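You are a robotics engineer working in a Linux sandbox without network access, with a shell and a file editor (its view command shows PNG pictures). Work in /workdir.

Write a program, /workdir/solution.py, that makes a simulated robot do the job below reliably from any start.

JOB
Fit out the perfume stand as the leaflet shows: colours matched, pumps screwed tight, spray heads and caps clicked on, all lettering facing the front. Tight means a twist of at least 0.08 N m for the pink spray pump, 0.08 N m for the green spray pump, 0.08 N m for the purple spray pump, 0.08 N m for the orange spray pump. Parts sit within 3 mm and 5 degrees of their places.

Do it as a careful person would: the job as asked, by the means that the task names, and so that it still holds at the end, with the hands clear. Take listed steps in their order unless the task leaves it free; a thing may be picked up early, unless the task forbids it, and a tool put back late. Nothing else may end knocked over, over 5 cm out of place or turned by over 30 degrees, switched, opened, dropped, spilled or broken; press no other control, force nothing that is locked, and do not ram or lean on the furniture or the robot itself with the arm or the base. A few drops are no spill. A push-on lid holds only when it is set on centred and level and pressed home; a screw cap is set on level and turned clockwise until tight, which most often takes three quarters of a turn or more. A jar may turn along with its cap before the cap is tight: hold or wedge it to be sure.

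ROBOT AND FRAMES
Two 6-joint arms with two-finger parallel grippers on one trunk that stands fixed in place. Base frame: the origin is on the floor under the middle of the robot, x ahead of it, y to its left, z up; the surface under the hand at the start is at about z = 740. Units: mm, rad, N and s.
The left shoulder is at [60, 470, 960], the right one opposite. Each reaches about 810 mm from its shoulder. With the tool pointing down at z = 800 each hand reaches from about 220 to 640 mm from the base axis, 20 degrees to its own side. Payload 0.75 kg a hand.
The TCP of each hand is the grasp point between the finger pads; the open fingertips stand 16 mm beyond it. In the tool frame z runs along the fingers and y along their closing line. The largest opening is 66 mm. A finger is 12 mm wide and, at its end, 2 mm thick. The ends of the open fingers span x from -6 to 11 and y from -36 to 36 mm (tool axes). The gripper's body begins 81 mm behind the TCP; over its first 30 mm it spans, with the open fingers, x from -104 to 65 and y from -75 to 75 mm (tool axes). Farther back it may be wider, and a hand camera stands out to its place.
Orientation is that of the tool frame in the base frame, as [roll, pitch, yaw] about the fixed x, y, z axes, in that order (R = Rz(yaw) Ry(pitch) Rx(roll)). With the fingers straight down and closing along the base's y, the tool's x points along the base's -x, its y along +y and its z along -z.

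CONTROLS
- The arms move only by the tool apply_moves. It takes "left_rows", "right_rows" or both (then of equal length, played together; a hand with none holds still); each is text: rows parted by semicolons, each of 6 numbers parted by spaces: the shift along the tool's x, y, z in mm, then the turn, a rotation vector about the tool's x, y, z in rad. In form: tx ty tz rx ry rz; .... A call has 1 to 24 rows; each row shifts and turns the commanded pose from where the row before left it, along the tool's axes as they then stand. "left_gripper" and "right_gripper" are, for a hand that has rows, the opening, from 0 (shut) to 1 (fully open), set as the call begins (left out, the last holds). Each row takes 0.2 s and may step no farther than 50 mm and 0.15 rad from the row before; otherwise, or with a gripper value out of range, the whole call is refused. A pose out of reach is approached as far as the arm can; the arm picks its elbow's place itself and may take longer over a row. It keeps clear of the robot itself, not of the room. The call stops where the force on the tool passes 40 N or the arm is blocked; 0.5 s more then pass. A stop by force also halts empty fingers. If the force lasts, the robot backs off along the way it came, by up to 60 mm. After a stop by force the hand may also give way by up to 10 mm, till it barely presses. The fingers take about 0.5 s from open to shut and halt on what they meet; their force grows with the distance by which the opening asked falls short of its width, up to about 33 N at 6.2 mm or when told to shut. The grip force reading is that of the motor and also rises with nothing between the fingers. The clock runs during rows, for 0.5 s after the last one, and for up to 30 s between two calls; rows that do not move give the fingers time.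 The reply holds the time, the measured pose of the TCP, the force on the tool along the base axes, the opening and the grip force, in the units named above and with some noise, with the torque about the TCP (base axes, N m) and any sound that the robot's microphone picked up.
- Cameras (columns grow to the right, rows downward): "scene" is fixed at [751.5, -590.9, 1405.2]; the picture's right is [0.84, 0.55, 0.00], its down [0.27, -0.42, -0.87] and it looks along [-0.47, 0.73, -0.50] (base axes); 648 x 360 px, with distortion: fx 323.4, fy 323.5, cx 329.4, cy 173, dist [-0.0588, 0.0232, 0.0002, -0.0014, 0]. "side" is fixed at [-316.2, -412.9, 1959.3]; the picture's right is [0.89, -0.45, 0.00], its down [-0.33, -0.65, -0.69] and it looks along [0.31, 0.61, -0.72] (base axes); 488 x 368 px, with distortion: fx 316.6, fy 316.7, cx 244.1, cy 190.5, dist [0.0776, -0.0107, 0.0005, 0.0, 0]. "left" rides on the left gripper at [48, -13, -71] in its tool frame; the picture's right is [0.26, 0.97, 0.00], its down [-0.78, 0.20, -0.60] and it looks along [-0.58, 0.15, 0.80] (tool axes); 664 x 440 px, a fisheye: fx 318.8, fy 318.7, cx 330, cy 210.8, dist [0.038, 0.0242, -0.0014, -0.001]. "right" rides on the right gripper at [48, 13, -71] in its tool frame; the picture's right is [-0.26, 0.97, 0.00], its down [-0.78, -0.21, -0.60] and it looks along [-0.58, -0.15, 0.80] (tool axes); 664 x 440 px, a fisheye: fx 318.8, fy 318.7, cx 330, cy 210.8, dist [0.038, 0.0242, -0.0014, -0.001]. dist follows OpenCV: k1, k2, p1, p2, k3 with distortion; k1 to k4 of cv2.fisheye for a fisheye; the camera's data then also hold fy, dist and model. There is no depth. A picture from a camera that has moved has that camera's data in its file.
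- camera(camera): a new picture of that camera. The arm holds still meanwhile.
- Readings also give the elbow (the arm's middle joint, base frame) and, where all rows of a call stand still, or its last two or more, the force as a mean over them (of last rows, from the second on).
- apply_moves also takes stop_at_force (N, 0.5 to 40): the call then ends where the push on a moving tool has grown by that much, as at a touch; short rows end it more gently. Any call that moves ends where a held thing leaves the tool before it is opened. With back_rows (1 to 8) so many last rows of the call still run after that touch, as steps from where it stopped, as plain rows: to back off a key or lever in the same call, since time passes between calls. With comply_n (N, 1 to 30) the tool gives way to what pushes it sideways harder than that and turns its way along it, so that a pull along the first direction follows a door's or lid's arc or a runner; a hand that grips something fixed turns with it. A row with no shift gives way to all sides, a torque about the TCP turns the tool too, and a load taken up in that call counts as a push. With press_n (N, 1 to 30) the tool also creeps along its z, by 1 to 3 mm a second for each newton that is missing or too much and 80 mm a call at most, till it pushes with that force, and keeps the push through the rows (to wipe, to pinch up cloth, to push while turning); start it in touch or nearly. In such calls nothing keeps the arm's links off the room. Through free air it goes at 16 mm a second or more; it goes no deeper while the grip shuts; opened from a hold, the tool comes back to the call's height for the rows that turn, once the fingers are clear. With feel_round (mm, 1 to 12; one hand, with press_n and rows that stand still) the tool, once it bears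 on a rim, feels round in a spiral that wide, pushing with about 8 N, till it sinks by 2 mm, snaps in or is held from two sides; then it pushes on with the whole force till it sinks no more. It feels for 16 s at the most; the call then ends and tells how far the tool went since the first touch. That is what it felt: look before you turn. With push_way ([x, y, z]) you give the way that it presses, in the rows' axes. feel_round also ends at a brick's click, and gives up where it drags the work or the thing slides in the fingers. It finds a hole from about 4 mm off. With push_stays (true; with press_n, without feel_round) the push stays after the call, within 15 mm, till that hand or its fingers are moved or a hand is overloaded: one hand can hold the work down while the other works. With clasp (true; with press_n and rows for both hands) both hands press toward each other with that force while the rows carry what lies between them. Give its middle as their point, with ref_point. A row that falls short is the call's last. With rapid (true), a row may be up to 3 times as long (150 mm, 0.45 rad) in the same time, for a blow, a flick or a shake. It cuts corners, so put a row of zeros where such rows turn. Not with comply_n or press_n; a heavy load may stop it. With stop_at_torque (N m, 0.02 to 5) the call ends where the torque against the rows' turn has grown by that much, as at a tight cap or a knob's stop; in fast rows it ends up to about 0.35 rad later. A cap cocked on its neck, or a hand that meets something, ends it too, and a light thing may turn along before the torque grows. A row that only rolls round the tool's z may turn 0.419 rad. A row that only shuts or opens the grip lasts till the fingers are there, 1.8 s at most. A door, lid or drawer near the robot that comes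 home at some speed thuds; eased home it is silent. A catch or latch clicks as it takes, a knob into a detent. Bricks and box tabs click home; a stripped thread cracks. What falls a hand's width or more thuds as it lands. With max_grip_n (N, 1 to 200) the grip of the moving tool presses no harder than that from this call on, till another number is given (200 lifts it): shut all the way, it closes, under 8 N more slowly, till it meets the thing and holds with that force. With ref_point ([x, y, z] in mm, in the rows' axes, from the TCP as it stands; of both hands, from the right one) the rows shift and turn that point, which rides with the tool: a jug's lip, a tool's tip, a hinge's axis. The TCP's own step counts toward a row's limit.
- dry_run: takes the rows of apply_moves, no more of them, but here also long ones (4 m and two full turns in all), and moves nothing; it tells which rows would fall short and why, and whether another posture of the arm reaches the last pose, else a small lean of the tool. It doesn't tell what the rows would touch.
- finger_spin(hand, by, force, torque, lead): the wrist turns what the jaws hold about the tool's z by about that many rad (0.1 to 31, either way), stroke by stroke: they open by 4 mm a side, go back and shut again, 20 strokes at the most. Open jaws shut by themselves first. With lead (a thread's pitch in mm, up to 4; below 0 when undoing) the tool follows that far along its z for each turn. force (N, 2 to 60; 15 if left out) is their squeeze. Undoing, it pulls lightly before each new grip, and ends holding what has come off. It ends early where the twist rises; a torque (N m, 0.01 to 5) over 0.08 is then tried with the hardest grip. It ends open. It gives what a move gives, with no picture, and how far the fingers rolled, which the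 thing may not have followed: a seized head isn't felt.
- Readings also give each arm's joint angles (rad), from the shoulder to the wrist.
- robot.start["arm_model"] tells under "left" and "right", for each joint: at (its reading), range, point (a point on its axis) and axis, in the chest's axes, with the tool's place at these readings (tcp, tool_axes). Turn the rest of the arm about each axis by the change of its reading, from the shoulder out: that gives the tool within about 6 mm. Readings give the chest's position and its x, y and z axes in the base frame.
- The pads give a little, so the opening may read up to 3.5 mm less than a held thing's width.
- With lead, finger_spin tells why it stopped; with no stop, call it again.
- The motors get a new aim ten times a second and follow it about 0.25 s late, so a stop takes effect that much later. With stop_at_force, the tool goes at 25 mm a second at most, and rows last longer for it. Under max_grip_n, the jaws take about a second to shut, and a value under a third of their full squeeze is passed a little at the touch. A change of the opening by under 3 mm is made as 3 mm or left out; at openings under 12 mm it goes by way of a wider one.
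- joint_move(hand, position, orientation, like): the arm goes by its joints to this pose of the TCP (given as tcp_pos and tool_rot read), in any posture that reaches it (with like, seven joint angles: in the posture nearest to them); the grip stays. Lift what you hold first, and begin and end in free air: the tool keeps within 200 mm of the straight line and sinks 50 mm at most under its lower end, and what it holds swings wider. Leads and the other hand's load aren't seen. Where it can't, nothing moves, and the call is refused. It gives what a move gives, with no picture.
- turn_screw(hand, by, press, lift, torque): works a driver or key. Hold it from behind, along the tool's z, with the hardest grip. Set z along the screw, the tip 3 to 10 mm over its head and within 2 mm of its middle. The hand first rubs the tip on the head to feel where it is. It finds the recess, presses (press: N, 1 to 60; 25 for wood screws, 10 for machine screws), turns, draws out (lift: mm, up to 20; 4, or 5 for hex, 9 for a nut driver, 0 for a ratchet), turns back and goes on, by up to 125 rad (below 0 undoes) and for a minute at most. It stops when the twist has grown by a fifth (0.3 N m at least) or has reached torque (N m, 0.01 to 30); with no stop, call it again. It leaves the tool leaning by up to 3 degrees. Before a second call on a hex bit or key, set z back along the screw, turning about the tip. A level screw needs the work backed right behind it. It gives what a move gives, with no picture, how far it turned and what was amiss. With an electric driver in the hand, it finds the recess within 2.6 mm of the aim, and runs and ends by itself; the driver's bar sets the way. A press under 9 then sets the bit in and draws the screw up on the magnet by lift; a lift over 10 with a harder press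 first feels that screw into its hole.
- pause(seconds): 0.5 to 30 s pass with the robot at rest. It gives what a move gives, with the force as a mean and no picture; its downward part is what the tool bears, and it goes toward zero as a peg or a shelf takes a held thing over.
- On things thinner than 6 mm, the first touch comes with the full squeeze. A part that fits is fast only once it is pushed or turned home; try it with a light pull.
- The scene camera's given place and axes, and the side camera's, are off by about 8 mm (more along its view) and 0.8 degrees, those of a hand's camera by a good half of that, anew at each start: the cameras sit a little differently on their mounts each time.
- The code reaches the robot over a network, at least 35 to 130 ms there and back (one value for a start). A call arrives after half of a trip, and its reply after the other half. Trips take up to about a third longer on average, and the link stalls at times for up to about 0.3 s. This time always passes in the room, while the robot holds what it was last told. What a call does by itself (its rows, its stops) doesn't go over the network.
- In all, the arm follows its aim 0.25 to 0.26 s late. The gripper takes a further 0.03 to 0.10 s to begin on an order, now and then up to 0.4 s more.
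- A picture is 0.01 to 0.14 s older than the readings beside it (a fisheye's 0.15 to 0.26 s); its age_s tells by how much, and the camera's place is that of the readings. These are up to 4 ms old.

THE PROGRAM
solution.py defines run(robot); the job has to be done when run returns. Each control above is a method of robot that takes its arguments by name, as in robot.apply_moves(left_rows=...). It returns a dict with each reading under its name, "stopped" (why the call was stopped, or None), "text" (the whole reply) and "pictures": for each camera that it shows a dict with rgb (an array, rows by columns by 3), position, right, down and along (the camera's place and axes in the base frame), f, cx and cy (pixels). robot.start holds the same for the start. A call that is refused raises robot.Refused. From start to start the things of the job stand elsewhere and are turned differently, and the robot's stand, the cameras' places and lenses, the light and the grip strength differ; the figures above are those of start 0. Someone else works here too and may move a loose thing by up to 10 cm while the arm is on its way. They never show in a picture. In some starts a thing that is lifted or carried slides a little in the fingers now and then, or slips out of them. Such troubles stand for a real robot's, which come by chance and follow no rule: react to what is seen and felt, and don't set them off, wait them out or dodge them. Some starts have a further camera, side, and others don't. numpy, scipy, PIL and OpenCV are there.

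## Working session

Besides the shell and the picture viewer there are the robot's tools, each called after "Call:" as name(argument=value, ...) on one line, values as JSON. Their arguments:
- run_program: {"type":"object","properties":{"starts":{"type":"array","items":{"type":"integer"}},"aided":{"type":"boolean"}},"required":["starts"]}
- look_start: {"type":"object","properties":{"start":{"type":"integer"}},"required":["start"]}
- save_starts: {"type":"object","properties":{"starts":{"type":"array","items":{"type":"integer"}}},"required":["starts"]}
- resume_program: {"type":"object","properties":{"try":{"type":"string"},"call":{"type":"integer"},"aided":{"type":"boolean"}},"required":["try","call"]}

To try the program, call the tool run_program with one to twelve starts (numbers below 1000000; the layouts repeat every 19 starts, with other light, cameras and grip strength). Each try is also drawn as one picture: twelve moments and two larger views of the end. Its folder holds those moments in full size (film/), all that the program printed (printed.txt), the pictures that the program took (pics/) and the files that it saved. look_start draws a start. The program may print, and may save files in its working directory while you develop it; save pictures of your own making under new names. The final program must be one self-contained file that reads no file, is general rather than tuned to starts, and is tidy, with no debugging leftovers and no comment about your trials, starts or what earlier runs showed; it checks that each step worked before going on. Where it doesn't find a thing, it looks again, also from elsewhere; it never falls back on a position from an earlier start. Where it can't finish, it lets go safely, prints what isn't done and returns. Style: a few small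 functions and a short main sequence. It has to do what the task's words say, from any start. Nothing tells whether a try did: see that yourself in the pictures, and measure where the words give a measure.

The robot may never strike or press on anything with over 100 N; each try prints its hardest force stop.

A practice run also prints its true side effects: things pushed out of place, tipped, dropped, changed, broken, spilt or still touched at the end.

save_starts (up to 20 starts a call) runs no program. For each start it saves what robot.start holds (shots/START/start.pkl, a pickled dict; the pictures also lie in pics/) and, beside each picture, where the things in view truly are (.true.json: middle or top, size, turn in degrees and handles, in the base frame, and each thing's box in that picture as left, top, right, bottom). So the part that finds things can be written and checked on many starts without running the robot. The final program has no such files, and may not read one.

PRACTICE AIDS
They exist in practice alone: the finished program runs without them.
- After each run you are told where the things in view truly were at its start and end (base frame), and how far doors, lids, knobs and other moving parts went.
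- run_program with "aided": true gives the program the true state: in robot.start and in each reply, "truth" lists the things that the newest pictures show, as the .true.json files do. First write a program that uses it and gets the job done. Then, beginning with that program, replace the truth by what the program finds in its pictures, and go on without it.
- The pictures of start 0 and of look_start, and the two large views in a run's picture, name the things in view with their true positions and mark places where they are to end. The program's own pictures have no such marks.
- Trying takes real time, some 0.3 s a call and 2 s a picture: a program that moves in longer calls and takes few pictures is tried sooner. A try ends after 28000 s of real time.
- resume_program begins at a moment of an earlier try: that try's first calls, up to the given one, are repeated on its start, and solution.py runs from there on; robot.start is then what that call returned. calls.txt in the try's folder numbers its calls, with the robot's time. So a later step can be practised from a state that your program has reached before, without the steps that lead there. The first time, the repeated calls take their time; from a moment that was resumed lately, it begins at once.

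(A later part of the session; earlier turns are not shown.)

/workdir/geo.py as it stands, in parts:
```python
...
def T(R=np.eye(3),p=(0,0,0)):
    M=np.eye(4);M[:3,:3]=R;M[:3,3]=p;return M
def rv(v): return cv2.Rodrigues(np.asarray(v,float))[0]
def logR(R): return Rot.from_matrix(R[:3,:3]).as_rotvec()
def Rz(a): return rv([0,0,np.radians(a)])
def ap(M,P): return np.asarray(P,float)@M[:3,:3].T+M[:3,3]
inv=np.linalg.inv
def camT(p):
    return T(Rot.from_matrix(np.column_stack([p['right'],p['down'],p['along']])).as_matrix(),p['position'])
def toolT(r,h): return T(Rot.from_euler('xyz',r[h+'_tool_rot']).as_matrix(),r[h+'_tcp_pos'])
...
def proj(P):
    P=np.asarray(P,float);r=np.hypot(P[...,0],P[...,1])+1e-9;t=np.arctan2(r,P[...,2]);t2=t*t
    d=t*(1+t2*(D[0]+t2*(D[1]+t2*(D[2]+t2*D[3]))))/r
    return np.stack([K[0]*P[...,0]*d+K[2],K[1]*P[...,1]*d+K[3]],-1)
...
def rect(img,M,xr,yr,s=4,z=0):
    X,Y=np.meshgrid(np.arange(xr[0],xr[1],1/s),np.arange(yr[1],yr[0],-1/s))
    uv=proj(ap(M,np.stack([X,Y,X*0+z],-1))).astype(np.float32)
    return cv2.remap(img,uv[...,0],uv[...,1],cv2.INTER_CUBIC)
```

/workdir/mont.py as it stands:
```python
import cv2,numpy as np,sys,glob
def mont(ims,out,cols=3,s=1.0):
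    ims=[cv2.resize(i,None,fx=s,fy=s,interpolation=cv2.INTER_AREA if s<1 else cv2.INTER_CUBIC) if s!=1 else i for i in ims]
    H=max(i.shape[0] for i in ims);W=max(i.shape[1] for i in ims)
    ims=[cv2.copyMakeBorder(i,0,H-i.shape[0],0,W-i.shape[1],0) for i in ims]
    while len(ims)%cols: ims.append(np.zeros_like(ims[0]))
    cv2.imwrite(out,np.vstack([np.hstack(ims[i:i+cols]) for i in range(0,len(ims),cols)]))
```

```bash
cd /workdir; cat > sfit.py <<'E'
from geo import *
def seg(a,b,step=3,trim=2):
    a=np.array(a,float);b=np.array(b,float);L=np.linalg.norm(b-a);t=(b-a)/L
    s=np.linspace(trim,L-trim,max(2,int((L-2*trim)/step)+1))
    return a+s[:,None]*t,np.tile(t,(len(s),1))
def rectedges(cx,cy,hx,hy,z,step=3,trim=2.5,n=None):
    c=[(cx-hx,cy-hy,z),(cx+hx,cy-hy,z),(cx+hx,cy+hy,z),(cx-hx,cy+hy,z)]
    P=[];Tn=[]
    for i in range(4):
        a=np.array(c[i]);b=np.array(c[(i+1)%4]);k=n[i%2]
        if k==0: continue
        s=(np.arange(k)+1.0)/(k+1)
        P.append(a+s[:,None]*(b-a));Tn.append(np.tile((b-a)/np.linalg.norm(b-a),(k,1)))
    return np.vstack(P),np.vstack(Tn)
G0=np.array([57.,11.5,16.5,-1.5,-29,2,60.5,-1.2])
def model(g=G0):
    E=[rectedges(0,0,120,42.5,0,n=(50,18))]
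    for k in range(4): E.append(rectedges((k-1.5)*g[0],g[1],g[2],g[2],g[3],n=(9,9)))
    E.append(rectedges(0,g[4],g[6],g[5],g[7],n=(30,1)))
    kind=np.concatenate([np.full(len(e[0]),min(i,1)) for i,e in enumerate(E)])
    return np.vstack([e[0] for e in E]),np.vstack([e[1] for e in E]),kind
def search(img,mask,M,P,Tn,kind,reach):
    uv=proj(ap(M,P));t=proj(ap(M,P+.2*Tn))-uv;t/=np.linalg.norm(t,axis=1)[:,None]
    n=np.column_stack([-t[:,1],t[:,0]])  # outward
    o=np.arange(-reach-1,reach+1.01,.5)
    prof=0
    for s in (-1.5,0,1.5):
        q=(uv[:,None]+o[None,:,None]*n[:,None]+s*t[:,None]).astype(np.float32)
        prof=prof+cv2.remap(img,q[...,0],q[...,1],cv2.INTER_LINEAR)/3
    ok=cv2.remap(mask,q[...,0],q[...,1],cv2.INTER_NEAREST).min(1)>0
    g=prof[:,4:]-prof[:,:-4];m=(prof[:,4:]+prof[:,:-4]).mean(2)/2+15;o=o[2:-2]
    gi=g.mean(2);gc=np.linalg.norm(g-gi[...,None],axis=2)
    s=np.where(kind[:,None]==1,np.maximum(gi,0),np.hypot(gi*.7,gc*2))/m
    k=np.argmax((s*np.exp(-.5*(o/reach/.8)**2))[:,1:-1]*((s[:,1:-1]>=s[:,2:])&(s[:,1:-1]>=s[:,:-2])),1)+1;i=np.arange(len(k))
    a,b,c=s[i,k-1],s[i,k],s[i,k+1];d=o[k]+.25*np.clip((a-c)/(a-2*b+c-1e-9),-1,1)
    w=np.clip((b-.04)/.12,0,1)*ok
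    return uv+d[:,None]*n,n,w
def step(M,x): return M@T(rv(x[3:6]),x[:3])
def fit(img,mask,M,g=G0,reaches=(10,8,6,4,3,2,2)):
    P,Tn,kind=model(g)
    for r in reaches:
        q,n,w=search(img,mask,M,P,Tn,kind,r)
        f=lambda x:np.r_[((proj(ap(step(M,x),P))-q)*n).sum(1)*w,x[3:]*(20 if r>4 else 1),x[:3]*.05]
        s=least_squares(f,np.zeros(6),loss='cauchy',f_scale=r/5,x_scale=[1,1,1,.01,.01,.01],max_nfev=8);M=step(M,s.x)
    e=s.fun[:-6][w>.5]/w[w>.5]
    return M,(q,n,w),(np.abs(e)<.7).sum(),np.median(np.abs(e))
def coarse(img,mask,M):
    R=rect(img,M,(-170,170),(-90,90),.5);V=rect(mask,M,(-170,170),(-90,90),.5)>0
    I=np.log(R.mean(2).clip(1)+10);hp=(I-cv2.GaussianBlur(I*V,(0,0),8)/(cv2.GaussianBlur(V*1.,(0,0),8)+1e-3)).clip(-.5,.5)*V
    sat=((R[...,0]-R[...,2])/(R.max(2)+5)).clip(0.15,.35)-.25;sat=sat*V
    best=(-1e9,)
    for a in range(-9,10,3):
        X,Y=np.meshgrid(np.arange(-134,135,2.),np.arange(60,-61,-2.));c,s=np.cos(np.radians(a)),np.sin(np.radians(a));x=c*X+s*Y;y=-s*X+c*Y
        ins=(abs(x)<120)&(abs(y)<42.5);dk=((abs((x+114)%57-28.5)<16.5)&(abs(y-11.5)<16.5)&(abs(x)<110))|((abs(x)<60)&(abs(y+29)<2.5))
        t1=np.where(dk,-1,ins*dk.sum()/(ins&~dk).sum());t2=np.where(ins,-1,2.*((abs(x)<130)&(abs(y)<52)))
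        sc=cv2.matchTemplate(hp.astype('f4'),t1.astype('f4'),cv2.TM_CCORR)+2*cv2.matchTemplate(sat.astype('f4'),t2.astype('f4'),cv2.TM_CCORR)
        j,i=np.unravel_index(sc.argmax(),sc.shape)
        if sc.max()>best[0]: best=(sc.max(),a,-170+134+2*i,90-60-2*j)
    return M@T(Rz(best[1]),[best[2],best[3],0])
def fmask(ims):
    m=np.percentile(np.array([i.max(2) for i in ims]),70,axis=0)<85
    m=cv2.morphologyEx(m.astype('u1'),cv2.MORPH_OPEN,np.ones((3,3)))
    v=1-cv2.dilate(m,np.ones((9,9)));v[:2]=0;v[-2:]=0;v[:,:2]=0;v[:,-2:]=0
    return v
def draw(rgb,M,P,col=(0,0,255),s=1):
    o=cv2.resize(rgb[...,::-1],None,fx=s,fy=s,interpolation=cv2.INTER_CUBIC)
    for u in proj(ap(M,P)): cv2.circle(o,tuple(np.round((u+.5)*s-.5).astype(int)),1,col,-1)
    return o
if __name__=='__main__':
    import sys
    out={}
    for run,S in (('004_start3',T(Rz(-113),[323,-9,770])),('004_start4',T(Rz(-90),[320,-74,770]))):
        L=pickle.load(open(f'runs/{run}/log.pkl','rb'));o=[]
        for h in ('left','right'):
            LL=[l for l in L if l[0]==h];mask=fmask([l[1]['pictures'][h]['rgb'] for l in LL]);res=[]
            for l in LL:
                p=l[1]['pictures'][h];img=cv2.GaussianBlur(p['rgb'].astype('f4'),(0,0),.7)
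                M,obs,ni,me=fit(img,mask,coarse(img,mask,inv(camT(p))@S))
                res.append(dict(M=M,obs=obs,ni=ni,me=me,C=camT(p),tool=toolT(l[2],h),q=l[2][h+'_joint angles'],cmd=l[3][h],S=S,r=l[2]))
                o.append(draw(p['rgb'],M,model()[0]))
            out[run,h]=res;print(run,h,[(int(r['ni']),round(float(r['me']),2)) for r in res])
        mont(o[::6],f'v/{run}.png',4,.7)
    pickle.dump(out,open('sfit.pkl','wb'))
E
time python3 sfit.py
```

```text
004_start3 left [(268, 0.25), (211, 0.21), (238, 0.23), (184, 0.25), (215, 0.23), (181, 0.35), (213, 0.26), (194, 0.27), (228, 0.27), (165, 0.31), (191, 0.34), (213, 0.27), (197, 0.25), (236, 0.28), (232, 0.25), (181, 0.28), (218, 0.28), (230, 0.25), (177, 0.23), (226, 0.32), (252, 0.34), (239, 0.25), (211, 0.27), (183, 0.29), (218, 0.32), (183, 0.29), (207, 0.27), (209, 0.28), (217, 0.26), (209, 0.24), (215, 0.24), (211, 0.27), (209, 0.29), (207, 0.3)]
004_start3 right [(168, 0.16), (184, 0.26), (199, 0.29), (198, 0.32), (207, 0.31), (183, 0.34), (198, 0.4), (173, 0.22), (157, 0.29), (182, 0.25), (136, 0.22), (205, 0.33), (115, 0.23), (170, 0.28), (218, 0.26), (227, 0.28), (204, 0.34), (205, 0.32), (187, 0.38), (208, 0.28), (154, 0.4), (276, 0.33), (232, 0.35), (223, 0.35), (213, 0.34), (188, 0.33), (193, 0.36), (191, 0.4), (179, 0.38), (193, 0.36), (199, 0.39), (173, 0.42), (190, 0.38), (183, 0.43)]
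004_start4 left [(262, 0.28), (217, 0.18), (209, 0.27), (155, 0.17), (194, 0.19), (231, 0.35), (177, 0.21), (215, 0.28), (195, 0.26), (173, 0.3), (168, 0.26), (222, 0.29), (189, 0.17), (261, 0.27), (234, 0.23), (201, 0.24), (201, 0.28), (256, 0.29), (185, 0.18), (242, 0.25), (298, 0.3), (129, 0.29), (179, 0.46), (235, 0.32), (211, 0.41), (211, 0.32), (173, 0.28), (198, 0.32), (182, 0.32), (172, 0.32), (200, 0.37), (167, 0.36), (165, 0.34), (156, 0.32)]
004_start4 right [(191, 0.18), (178, 0.34), (205, 0.25), (218, 0.25), (214, 0.27), (164, 0.28), (226, 0.36), (176, 0.17), (181, 0.21), (169, 0.29), (152, 0.21), (217, 0.24), (150, 0.2), (190, 0.24), (209, 0.25), (217, 0.25), (219, 0.36), (214, 0.29), (189, 0.25), (226, 0.22), (174, 0.33), (253, 0.34), (250, 0.22), (245, 0.31), (225, 0.24), (194, 0.31), (202, 0.28), (212, 0.23), (205, 0.24), (216, 0.25), (218, 0.27), (215, 0.25), (204, 0.26), (210, 0.25)]
real	0m8.778s
user	0m8.611s
sys	0m0.268s
```

View /workdir/v/004_start3.png

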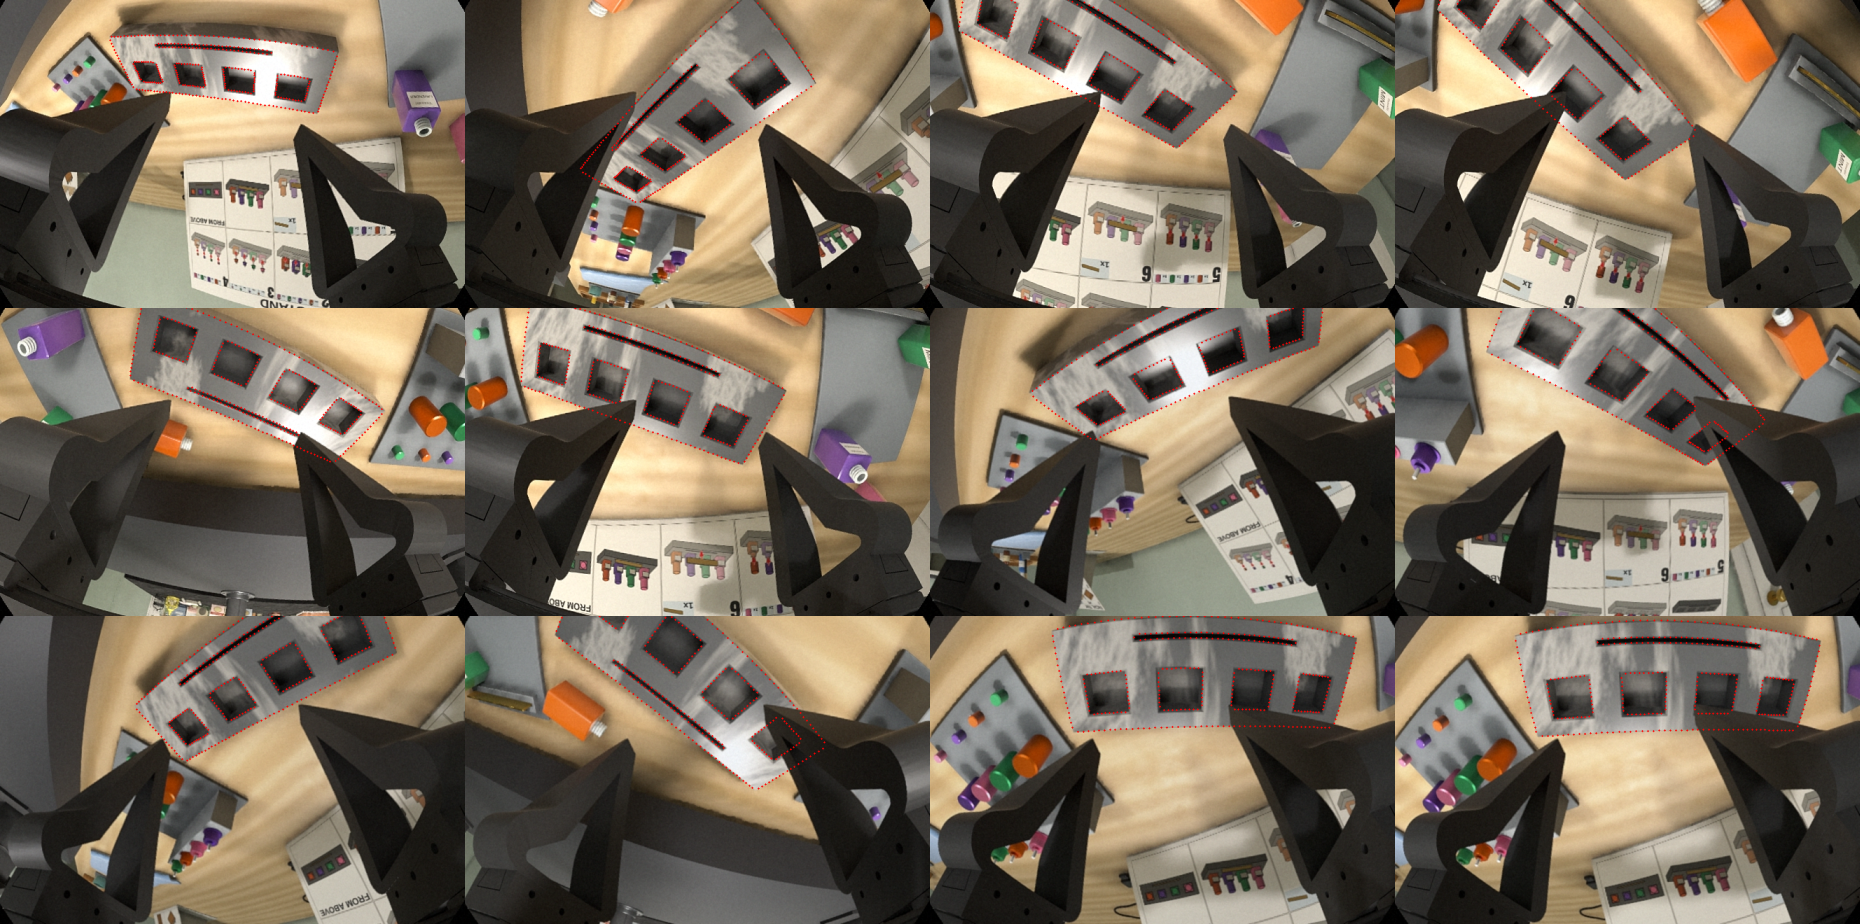

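```bash
cd /workdir; cat > dims.py <<'E'
from sfit import *
import geo
out=pickle.load(open('sfit.pkl','rb'))
g=G0.copy()
for key,res in out.items():
  g=np.r_[G0,0,0,0]
  def pr(P,g): 
    u=proj(P);return (u-[330,210.8])*(1+g[8]/100)+[330+g[9],210.8+g[10]]
  for it in range(3):
    H=0;b=0
    for r in res:
        q,n,w=r['obs'];f=lambda x:((pr(ap(step(r['M'],x[:6]),model(g[:8]+x[6:14])[0]),g+x[6:])-q)*n).sum(1)*w
        e=f(np.zeros(17));J=np.array([(f(np.eye(17)[i]*1e-4)-e)/1e-4 for i in range(17)]).T;W=1/(1+(e/.4)**2)
        A=J.T@(J*W[:,None]);c=J.T@(W*e);Ai=inv(A[:6,:6]);H=H+A[6:,6:]-A[6:,:6]@Ai@A[:6,6:];b=b+c[6:]-A[6:,:6]@Ai@c[:6];r['t']=(Ai,A[:6,6:],c[:6])
    d=-np.linalg.solve(H+1e-3*np.eye(11),b);g=g+d
    for r in res: Ai,B,c=r['t'];r['M']=step(r['M'],-Ai@(c+B@d))
  print(key,g)
E
python3 dims.py; python3 - <<'E'
import sys;sys.path.insert(0,'/workdir')
from geo import *
out=pickle.load(open('/workdir/sfit.pkl','rb'))
for key in list(out)[:2]:
  print(key)
  for r in out[key][:8]+out[key][20:]:
    Ct=r['S']@inv(r['M']);C=r['C'];X=inv(r['tool'])@C
    Tt=Ct@inv(X)
    print(np.array(r['q'])[[0,1,3,4,5,6]],'dp',Tt[:3,3]-r['tool'][:3,3],'drot base',np.degrees(logR(Ct@inv(C))),'tool',np.degrees(logR(inv(r['tool'])@Tt)),X[:3,3])
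E
```

```text
('004_start3', 'left') [ 57.11  11.13  16.56  -1.18 -28.93   1.67  60.48  -0.6   -0.09   1.46  -0.25]
('004_start3', 'right') [ 57.09  11.05  16.49  -0.99 -29.08   1.48  60.45  -0.59   0.28  -1.     1.47]
('004_start4', 'left') [ 57.08  11.14  16.48  -1.23 -29.03   1.63  60.36  -0.85   0.42   0.99   0.48]
('004_start4', 'right') [ 57.06  11.11  16.52  -1.15 -29.02   1.55  60.38  -0.55   0.42   0.24   1.  ]
('004_start3', 'left')
[ 1.07  0.22  1.92 -0.06  0.56  0.44] dp [-15.74   7.75   7.12] drot base [-0.64 -0.83  0.05] tool [-0.   -1.04  0.11] [ 44.81 -10.94 -66.9 ]
[ 1.06  0.67  1.24 -0.06  1.21  0.98] dp [-11.25  -3.21  13.12] drot base [-0.14 -0.78  0.54] tool [ 0.03 -0.78 -0.56] [ 44.27 -10.93 -67.06]
[1.03 0.4  1.71 0.08 0.74 0.  ] dp [-12.97   8.92   8.92] drot base [-0.35 -0.89  0.28] tool [-0.59 -0.81 -0.06] [ 45.16 -10.96 -67.02]
[ 1.08  0.6   1.32 -0.12  1.25 -0.06] dp [-11.67   6.35  12.66] drot base [-0.24 -1.29  0.65] tool [-1.07 -0.65 -0.75] [ 45.28 -10.84 -66.62]
[ 1.18  0.54  1.5  -0.29  1.09  1.46] dp [-14.05  -6.05  10.02] drot base [-0.63 -1.55  0.29] tool [ 0.74 -1.43 -0.55] [ 44.05 -11.12 -66.77]
[1.01 0.75 0.95 0.   1.57 0.37] dp [-9.75  0.01 15.02] drot base [ 0.25 -0.43  0.81] tool [-0.35 -0.16 -0.87] [ 44.86 -10.79 -66.73]
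[ 0.97  0.56  1.49  0.09  1.01 -0.54] dp [-7.16  9.79 10.91] drot base [ 0.07 -0.87  0.48] tool [-0.92 -0.04 -0.37] [ 45.82 -11.28 -67.29]
[ 1.08  0.73  1.03 -0.09  1.48  0.59] dp [-10.83  -1.93  13.9 ] drot base [ 0.16 -0.43  0.73] tool [-0.32 -0.2  -0.77] [ 44.43 -10.71 -66.69]
[ 0.99  0.68  1.14  0.09  1.33 -2.74] dp [10.16 -1.95 12.8 ] drot base [ 1.35 -0.48  0.44] tool [ 1.37 -0.28 -0.53] [ 45.42 -13.19 -66.99]
[ 1.05  0.62  1.3  -0.02  1.2  -3.05] dp [10.57 -7.89 14.44] drot base [1.9  0.96 0.53] tool [ 0.3  -2.12 -0.49] [ 44.68 -13.3  -66.93]
[ 0.91  0.5   1.45  0.18  1.15 -1.77] dp [ 9.51  6.44 13.66] drot base [2.42 1.57 0.4 ] tool [ 2.79 -0.09 -0.85] [ 46.15 -12.06 -67.15]
[ 1.05  1.12  0.29  0.01  1.91 -2.05] dp [ 7.7   1.19 13.59] drot base [ 1.4  -1.03  0.78] tool [ 1.27  0.95 -1.05] [ 45.79 -12.81 -67.22]
[ 0.99  1.03  0.49  0.07  1.8  -2.42] dp [10.21 -1.06 12.26] drot base [ 1.38 -0.8   0.73] tool [ 1.39  0.33 -1.02] [ 45.8  -13.18 -66.95]
[ 1.01  0.74  1.    0.05  1.54 -1.61] dp [16.66 -0.33 12.86] drot base [3.36 3.95 0.58] tool [ 4.86 -1.81 -0.6 ] [ 45.73 -12.25 -67.  ]
[0.98 0.66 1.23 0.09 1.3  0.66] dp [-9.48 -0.83 14.45] drot base [ 0.02 -0.36  0.62] tool [-0.07 -0.36 -0.61] [ 44.25 -10.75 -67.1 ]
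[0.98 0.66 1.24 0.09 1.29 0.68] dp [-9.18 -1.   14.25] drot base [-0.   -0.35  0.6 ] tool [-0.04 -0.36 -0.59] [ 44.57 -10.93 -67.09]
[0.98 0.64 1.23 0.09 1.3  0.67] dp [-9.32 -0.42 14.12] drot base [-0.   -0.37  0.63] tool [-0.06 -0.39 -0.62] [ 44.52 -11.23 -67.27]
[0.98 0.68 1.22 0.08 1.31 0.68] dp [-9.08 -1.21 14.35] drot base [ 0.08 -0.28  0.62] tool [-0.09 -0.26 -0.63] [ 44.56 -10.98 -67.13]
[0.97 0.66 1.22 0.08 1.3  0.67] dp [-9.44 -0.76 14.39] drot base [-0.04 -0.42  0.61] tool [-0.03 -0.44 -0.6 ] [ 44.38 -11.05 -67.04]
[0.98 0.67 1.23 0.08 1.29 0.67] dp [-9.15 -1.02 14.21] drot base [ 0.   -0.34  0.57] tool [-0.04 -0.34 -0.57] [ 44.64 -10.8  -67.15]
[0.98 0.67 1.23 0.08 1.3  0.67] dp [-9.2  -0.91 14.13] drot base [-0.01 -0.38  0.61] tool [-0.05 -0.39 -0.61] [ 44.49 -10.99 -67.12]
[0.98 0.67 1.23 0.08 1.3  0.68] dp [-9.22 -1.07 14.16] drot base [ 0.01 -0.37  0.62] tool [-0.06 -0.37 -0.62] [ 44.74 -10.8  -67.2 ]
('004_start3', 'right')
[ 1.02  0.63  1.17 -0.04  1.46  1.71] dp [-0.97  3.37  5.13] drot base [1.36 2.32 1.46] tool [ 0.33  2.47 -1.77] [ 49.26  12.44 -71.03]
[ 1.12  0.45  1.65 -0.25  0.96  1.18] dp [-4.81 -1.78  3.54] drot base [0.72 1.11 1.12] tool [-1.04  1.03 -0.93] [ 49.15  13.33 -71.07]
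[ 1.27  0.67  1.29 -0.46  1.27  2.07] dp [-7.43  0.55 -0.43] drot base [-0.54  0.86  1.25] tool [ 0.33  0.51 -1.49] [ 48.96  12.82 -71.43]
[ 1.1   0.96  0.64 -0.15  1.73  1.45] dp [-3.6   1.95  3.87] drot base [1.15 2.15 1.92] tool [-0.6   1.98 -2.32] [ 49.59  12.91 -71.01]
[ 1.15  0.68  1.14 -0.15  1.41  0.89] dp [-7.62  0.21  3.77] drot base [0.64 0.91 1.56] tool [-0.97  0.45 -1.6 ] [ 49.05  13.75 -70.9 ]
[0.91 0.62 1.27 0.15 1.28 0.13] dp [ 3.55 -3.65  4.75] drot base [3.41 3.71 1.29] tool [-4.94  0.68 -1.49] [ 48.78  13.56 -70.6 ]
[ 1.19  0.83  0.93 -0.28  1.58  1.62] dp [-7.29  2.14  1.63] drot base [0.34 1.27 1.67] tool [-0.33  0.95 -1.87] [ 49.11  12.8  -71.2 ]
[0.97 0.6  1.36 0.05 1.18 1.73] dp [0.75 2.04 6.01] drot base [1.79 2.28 1.12] tool [ 0.39  2.88 -1.11] [ 48.99  12.2  -71.11]
[ 0.97  0.64  1.31  0.15  1.15 -2.77] dp [ 5.05 -0.23  6.57] drot base [1.75 1.71 1.18] tool [ 2.36 -0.75 -1.11] [ 47.42  11.95 -70.85]
[ 0.89  0.4   1.64  0.17  0.99 -2.37] dp [ 4.84 -1.11  6.83] drot base [1.36 1.17 1.  ] tool [ 1.38 -1.3  -0.81] [ 47.12  12.22 -70.9 ]
[ 0.95  0.46  1.64  0.15  0.96 -2.36] dp [ 4.81 -0.72  6.43] drot base [1.3  1.32 0.75] tool [ 1.38 -1.31 -0.61] [ 46.9   12.2  -70.87]
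[ 0.98  0.63  1.19  0.13  1.33 -2.24] dp [ 3.96 -0.45  6.51] drot base [1.5  1.66 1.38] tool [ 1.44 -1.68 -1.43] [ 47.07  12.46 -70.91]
[ 1.02  0.62  1.3  -0.    1.26 -1.53] dp [ 2.85 -2.    5.81] drot base [1.21 2.35 1.33] tool [-0.3  -2.58 -1.43] [ 46.86  12.77 -71.09]
[ 1.11  0.64  1.29 -0.15  1.25 -2.58] dp [ 5.91 -0.6   4.97] drot base [1.52 4.09 1.29] tool [ 3.63 -2.31 -1.5 ] [ 47.04  11.63 -70.74]
[ 1.02  0.6   1.38 -0.02  1.18  1.23] dp [-2.79  0.31  5.75] drot base [1.7  1.62 1.26] tool [-1.35  1.91 -1.28] [ 48.94  12.73 -71.16]
[ 1.03  0.57  1.39 -0.02  1.17  1.24] dp [-2.9   0.45  6.17] drot base [1.55 1.51 1.29] tool [-1.24  1.8  -1.25] [ 49.23  12.69 -70.67]
[ 1.03  0.6   1.38 -0.02  1.18  1.24] dp [-2.91  0.68  6.12] drot base [1.5  1.55 1.26] tool [-1.18  1.79 -1.29] [ 49.41  12.84 -70.81]
[ 1.03  0.56  1.39 -0.02  1.17  1.24] dp [-2.82  0.17  5.69] drot base [1.7  1.56 1.32] tool [-1.38  1.88 -1.28] [ 49.24  12.79 -70.97]
[ 1.03  0.57  1.37 -0.02  1.18  1.24] dp [-2.6   0.05  5.68] drot base [1.69 1.57 1.34] tool [-1.37  1.9  -1.28] [ 49.14  12.97 -70.98]
[ 1.03  0.61  1.38 -0.02  1.18  1.24] dp [-2.98  0.61  5.82] drot base [1.51 1.57 1.23] tool [-1.18  1.8  -1.27] [ 49.05  13.01 -70.91]
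[ 1.03  0.6   1.38 -0.01  1.17  1.24] dp [-3.08  0.58  6.05] drot base [1.56 1.58 1.25] tool [-1.21  1.85 -1.26] [ 48.92  12.91 -70.77]
[ 1.02  0.6   1.39 -0.02  1.17  1.23] dp [-2.83  0.69  5.98] drot base [1.56 1.62 1.25] tool [-1.22  1.88 -1.26] [ 49.11  12.88 -70.88]
```

```bash
cd /workdir; cat > kin.py <<'E'
from geo import *
class Kin:
    def __init__(s,start,h):
        m=start['arm_model'][h];k=[0,1,3,4,5,6];s.q0=np.array(m['at'])[k];s.ax=np.array(m['axis'])[k];s.ax/=np.linalg.norm(s.ax,axis=1)[:,None]
        s.pt=np.array(m['point'])[k]+[0,0,960];s.T0=T(Rot.from_matrix(np.array(m['tool_axes']).T).as_matrix(),np.array(m['tcp'])+[0,0,960])
    def fk(s,q,full=False):
        M=np.eye(4);A=[];P=[]
        for i in range(6):
            A.append(M[:3,:3]@s.ax[i]);P.append(ap(M,s.pt[i]))
            R=rv(s.ax[i]*(q[i]-s.q0[i]));M=M@T(R,s.pt[i]-R@s.pt[i])
        M=M@s.T0
        return (M,np.array(A),np.array(P)) if full else M
    def jac(s,q):
        M,A,P=s.fk(q,True);return np.vstack([np.cross(A,M[:3,3]-P).T,A.T])
    def ik(s,Tt,q):
        q=np.array(q,float)
        for _ in range(8):
            M=s.fk(q);q=q+np.linalg.solve(s.jac(q),np.r_[Tt[:3,3]-M[:3,3],logR(Tt@inv(M))])
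        return q
E
cat > err.py <<'E'
from kin import *
import matplotlib
E
python3 -c "import matplotlib" ; cat > err.py <<'E'
from kin import *
out=pickle.load(open('sfit.pkl','rb'))
for key,res in out.items():
    st=pickle.load(open(f'shots/{key[0][-1]}/start.pkl','rb'));k=Kin(st,key[1])
    Q=np.array([np.array(r['q'])[[0,1,3,4,5,6]] for r in res])
    X0=inv(res[0]['tool'])@res[0]['C']
    d=np.array([np.r_[r['tool'][:3,3]-k.fk(q)[:3,3],np.degrees(logR(r['tool']@inv(k.fk(q))))] for r,q in zip(res,Q)])
    print(key,'fk-vs-read',d.mean(0),d.std(0))
    # per picture free joint errors in q4,q5,q6 ; global: X, S, offsets
    def mdl(x):
        X=X0@T(rv(x[3:6]/100),x[:3]);S=res[0]['S']@T(rv([0,0,x[8]/100]),[x[6],x[7],0])
        return X,S
    def dq(x):
        X,S=mdl(x);return np.degrees(np.array([k.ik(S@inv(r['M'])@inv(X),q)-q for r,q in zip(res,Q)]))
    def f(x):
        D=dq(x);A=np.column_stack([np.ones(len(Q)),Q[:,1]-.6,Q[:,2]-1.2]);D=D-A@np.linalg.lstsq(A,D,rcond=None)[0]
        return np.r_[(D*[10,10,10,1,1,1]).ravel(),x[:3]/4,x[3:6]/1,x[6:9]/.4]
    s=least_squares(f,np.zeros(9),loss='soft_l1');print(' x',s.x,'cam in tool',mdl(s.x)[0][:3,3])
    D=dq(s.x)
    print(' mean',D.mean(0),'std',D.std(0))
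    if key[0][-1]=='3':
      for q,dd in list(zip(Q,D))[:27]:
        M,A,P=k.fk(q,True);com=ap(M,[0,0,-100]);cx=M[:3,0]
        print('  ',q,dd,'grav',np.array([[np.cross(com-P[i],[0,0,-1])@A[i],np.cross(cx*10,[0,0,-1])@A[i]] for i in (3,4)]).ravel().round(0))
E
python3 err.py
```

```text
Still running in the background as job /tmp/bash_jobs.1000/ec1697354831 (pid 1312).Traceback (most recent call last):
  File "<string>", line 1, in <module>
    import matplotlib
ModuleNotFoundError: No module named 'matplotlib'
```

```bash
cd /workdir; kill -- -$(cat /tmp/bash_jobs.1000/ec1697354831/pid); export OMP_NUM_THREADS=1 OPENBLAS_NUM_THREADS=1; sed -i 's/for _ in range(8):/for _ in range(3):/' kin.py; sed -i "s/s=least_squares(f,np.zeros(9),loss='soft_l1')/s=least_squares(f,np.zeros(9),loss='soft_l1',max_nfev=8,diff_step=1e-3)/; s/D=dq(x);A=/D=dq(x)*(Q[:,2]>.55)[:,None];A=/; s/Q\[:,2\]-1.2\]);/Q[:,2]-1.2])*(Q[:,2]>.55)[:,None];/" err.py; time timeout 200 python3 -u err.py
```

```text
('004_start3', 'left') fk-vs-read [-0.04  0.06  0.08 -0.   -0.02  0.  ] [0.27 0.27 0.4  0.07 0.06 0.07]
 x [  0.94  -1.5  -18.87  -1.97  -0.99  -0.79  -3.06  -7.78   1.32] cam in tool [ 57.13 -13.2  -81.11]
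 mean [ 0.57 -1.15  2.5  -0.62 -0.46  2.23] std [0.6  2.08 3.98 1.18 2.56 1.12]
   [ 1.07  0.22  1.92 -0.06  0.56  0.44] [ 1.3  -0.84  1.67 -2.21 -0.21  3.71] grav [ 3. -3. 42. -8.]
   [ 1.06  0.67  1.24 -0.06  1.21  0.98] [ 0.2  -0.8   1.66  0.21 -0.19  1.45] grav [ 5. -8.  2. -6.]
   [1.03 0.4  1.71 0.08 0.74 0.  ] [ 1.45 -0.88  1.82 -2.39 -0.59  3.96] grav [ -5.  -1.  28. -10.]
   [ 1.08  0.6   1.32 -0.12  1.25 -0.06] [ 1.35 -1.12  2.55 -1.74 -0.55  3.62] grav [ 10.   1.  -2. -10.]
   [ 1.18  0.54  1.5  -0.29  1.09  1.46] [ 0.51 -1.09  2.3  -0.25 -1.14  2.17] grav [23. -8. -1. -1.]
   [1.01 0.75 0.95 0.   1.57 0.37] [ 0.43 -0.6   1.59 -0.19  0.49  2.12] grav [ -0.  -4. -13.  -9.]
   [ 0.97  0.56  1.49  0.09  1.01 -0.54] [ 1.5  -1.14  2.64 -2.4  -1.05  3.87] grav [-7.  4.  8. -9.]
   [ 1.08  0.73  1.03 -0.09  1.48  0.59] [ 0.27 -0.15  0.74  0.1   1.02  1.87] grav [  9.  -5. -10.  -8.]
   [ 1.04  0.29  1.84 -0.02  0.71 -0.21] [ 1.96 -0.77  1.36 -3.34  0.57  5.39] grav [ 1.  2. 31. -9.]
   [ 1.12  0.9   0.68 -0.16  1.7  -0.09] [ 0.33 -0.12  0.67 -0.1   1.43  1.74] grav [ 16.   1. -13. -10.]
   [ 1.09  1.12  0.25 -0.11  1.94 -0.06] [ 0.22 -2.54  5.5   0.15 -1.12  2.19] grav [ 10.   0. -17. -10.]
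   [ 1.15  0.37  1.65 -0.19  0.93  0.04] [ 1.77 -0.65  1.84 -2.53  0.01  4.46] grav [ 14.   1.  19. -10.]
   [ 1.06  0.57  1.41 -0.12  1.14  1.07] [ 0.49 -0.96  1.97 -0.1  -0.6   1.99] grav [10. -8.  3. -5.]
   [ 1.25  0.58  1.42 -0.45  1.06  1.33] [ 0.57 -0.6   1.26 -0.24  0.08  2.12] grav [34. -7.  4. -2.]
   [1.04 0.95 0.7  0.01 1.68 0.89] [-0.25 -0.11  0.75  1.05  0.78  1.37] grav [ -1.  -8. -18.  -6.]
   [1.02 0.72 1.19 0.06 1.28 0.62] [ 0.28 -0.4   1.04  0.16  0.5   1.52] grav [-5. -6. -5. -8.]
   [ 0.97  0.47  1.5   0.11  1.01 -0.49] [ 1.76 -1.55  3.07 -2.78 -1.5   4.26] grav [-9.  4. 15. -9.]
   [ 1.2   0.7   1.14 -0.28  1.32  1.21] [ 0.56 -1.42  2.89 -0.42 -1.35  2.53] grav [26. -8. -3. -3.]
   [1.   0.55 1.5  0.07 1.02 1.11] [ 0.24 -0.9   2.01  0.21 -0.84  1.27] grav [-5. -8.  7. -4.]
   [0.98 0.71 1.08 0.09 1.39 0.59] [ 0.13 -0.35  0.92  0.28  0.84  1.47] grav [-8. -6. -4. -8.]
   [ 0.99  0.68  1.14  0.09  1.33 -2.74] [ 0.58 -2.74  5.17 -1.33 -3.32  1.96] grav [-9.  4. -2.  9.]
   [ 1.05  0.62  1.3  -0.02  1.2  -3.05] [-0.25 -0.81  1.72  0.17 -0.24  1.02] grav [ 2.  1.  1. 10.]
   [ 0.91  0.5   1.45  0.18  1.15 -1.77] [ 0.93 -0.14  0.16 -1.9   1.87  3.23] grav [-15.   9.   3.   2.]
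   [ 1.05  1.12  0.29  0.01  1.91 -2.05] [  1.17 -10.01  19.96  -2.25 -10.24   2.53] grav [ -1.   9. -17.   4.]
   [ 0.99  1.03  0.49  0.07  1.8  -2.42] [ 0.79 -6.64 12.89 -1.79 -7.12  1.82] grav [ -7.   7. -18.   7.]
   [ 1.01  0.74  1.    0.05  1.54 -1.61] [-0.21  3.81 -6.2   0.31  6.7   1.11] grav [ -5.  10. -15.   0.]
   [0.98 0.66 1.23 0.09 1.3  0.66] [ 0.16 -0.69  1.61  0.31  0.03  1.41] grav [-8. -6. -5. -8.]
('004_start3', 'right') fk-vs-read [ 0.03 -0.05  0.03 -0.01 -0.01  0.  ] [0.35 0.22 0.31 0.06 0.05 0.06]
 x [-0.37  5.32 -9.74 -0.34 -0.01  0.01 -3.58 -0.03 -1.6 ] cam in tool [ 50.86  12.47 -82.01]
 mean [-0.64  0.19  0.98  2.38 -1.45 -1.89] std [0.47 3.87 7.69 0.89 3.81 0.78]
   [ 1.02  0.63  1.17 -0.04  1.46  1.71] [-0.79  1.22 -0.96  2.7  -0.26 -1.96] grav [  3. -10. -12.   1.]
   [ 1.12  0.45  1.65 -0.25  0.96  1.18] [-0.32  0.86 -0.25  1.65 -1.   -1.36] grav [18. -7.  6. -4.]
   [ 1.27  0.67  1.29 -0.46  1.27  2.07] [-0.09  1.35 -0.67  0.78 -0.38 -0.81] grav [ 39.  -8. -12.   4.]
   [ 1.1   0.96  0.64 -0.15  1.73  1.45] [-0.66  0.69 -0.33  2.38 -0.77 -1.7 ] grav [ 15. -10. -19.  -1.]
   [ 1.15  0.68  1.14 -0.15  1.41  0.89] [ 0.19  0.74 -0.01  1.21 -0.9  -0.69] grav [14. -7. -8. -6.]
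   [0.91 0.62 1.27 0.15 1.28 0.13] [-2.02  1.33 -0.48  5.18 -0.22 -4.21] grav [-13.  -2.  -4. -10.]
   [ 1.19  0.83  0.93 -0.28  1.58  1.62] [-0.17  0.69  0.07  1.29 -0.96 -1.  ] grav [ 27.  -9. -20.   0.]
   [0.97 0.6  1.36 0.05 1.18 1.73] [-1.11  1.24 -0.97  3.34 -0.36 -2.62] grav [-5. -9.  1.  2.]
   [ 1.09  0.49  1.61 -0.16  0.84  0.68] [-0.02  1.01 -0.44  0.97 -0.75 -0.57] grav [10. -5. 19. -8.]
   [ 1.24  0.79  0.98 -0.37  1.58  2.15] [-0.56  0.22  0.25  1.93 -1.25 -1.82] grav [ 35.  -8. -21.   5.]
   [0.98 0.44 1.6  0.06 1.03 1.9 ] [-0.8   1.18 -0.97  2.87 -0.35 -2.22] grav [-4. -8.  7.  3.]
   [ 1.1   0.93  0.66 -0.08  1.73  1.85] [-0.38  0.59 -0.04  1.93 -1.03 -1.53] grav [  8. -10. -17.   3.]
   [0.92 0.66 1.24 0.12 1.38 1.81] [-0.67  0.81 -0.32  2.71 -0.83 -1.95] grav [-11.  -9. -13.   2.]
   [ 1.06  0.41  1.64 -0.08  0.81  0.45] [-0.    1.06 -0.63  1.25 -0.53 -0.79] grav [ 5. -3. 27. -9.]
   [1.04 0.87 0.78 0.02 1.66 1.84] [-0.62  0.79 -0.39  2.36 -0.78 -1.82] grav [ -2. -10. -17.   3.]
   [0.96 0.62 1.28 0.16 1.19 1.42] [-0.9   0.98 -0.58  3.21 -0.79 -2.42] grav [-14.  -9.   4.  -2.]
   [ 1.21  0.8   0.98 -0.25  1.49  1.52] [-0.27  1.12 -0.75  1.6  -0.48 -1.27] grav [ 24.  -9. -13.  -0.]
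   [ 1.1   0.74  1.03 -0.07  1.44  1.74] [-0.24  0.82 -0.36  1.78 -0.9  -1.32] grav [  6. -10.  -6.   2.]
   [ 1.05  1.12  0.25 -0.05  2.    0.66] [ -1.56 -21.99  45.15   4.06 -23.25  -3.26] grav [  4.  -6. -22.  -8.]
   [ 1.07  0.79  0.94 -0.03  1.51  1.92] [-0.67  0.98 -0.6   2.37 -0.72 -1.83] grav [  3.  -9. -10.   3.]
   [ 0.97  0.64  1.31  0.15  1.15 -2.77] [-0.77  0.83 -0.22  2.57 -0.95 -2.27] grav [-13.   4.   5.   9.]
   [ 0.89  0.4   1.64  0.17  0.99 -2.37] [-0.38  0.82 -0.24  1.9  -0.86 -1.48] grav [-12.   7.  11.   7.]
   [ 0.95  0.46  1.64  0.15  0.96 -2.36] [-0.43  0.88 -0.32  2.01 -0.86 -1.5 ] grav [-10.   7.   8.   7.]
   [ 0.98  0.63  1.19  0.13  1.33 -2.24] [-0.55  0.6  -0.06  1.93 -0.87 -1.64] grav [-12.   8.  -1.   6.]
   [ 1.02  0.62  1.3  -0.    1.26 -1.53] [-0.69  0.98 -0.61  2.4  -0.06 -2.  ] grav [ 0.  9. -4. -0.]
   [ 1.11  0.64  1.29 -0.15  1.25 -2.58] [-2.    1.04 -0.81  4.19 -0.34 -3.93] grav [14.  5. -4.  8.]
   [ 1.02  0.6   1.38 -0.02  1.18  1.23] [-0.7   0.59 -0.05  2.61 -1.21 -2.12] grav [ 1. -9. -2. -3.]
('004_start4', 'left') fk-vs-read [ 0.05 -0.    0.22 -0.02 -0.    0.01] [0.21 0.29 0.32 0.06 0.05 0.06]
 x [-3.94  0.98 -6.83 -1.05  0.08  1.02  0.58  0.12  1.11] cam in tool [ 48.92 -17.24 -77.03]
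 mean [ 0.12 -0.4   0.6   1.42 -0.97 -0.39] std [0.47 2.46 5.   0.64 2.72 0.66]
('004_start4', 'right') fk-vs-read [-0.03  0.07  0.07  0.01 -0.    0.01] [0.27 0.29 0.27 0.05 0.05 0.07]
 x [-1.78  6.65 -9.28 -0.77 -0.18 -0.06  0.13 -0.2  -1.66] cam in tool [ 49.59  12.04 -82.35]
 mean [ 0.49  0.91 -0.31 -0.94 -0.45  1.91] std [0.53 0.34 0.56 0.85 0.61 0.93]
real	0m7.948s
user	0m7.838s
sys	0m0.047s
```

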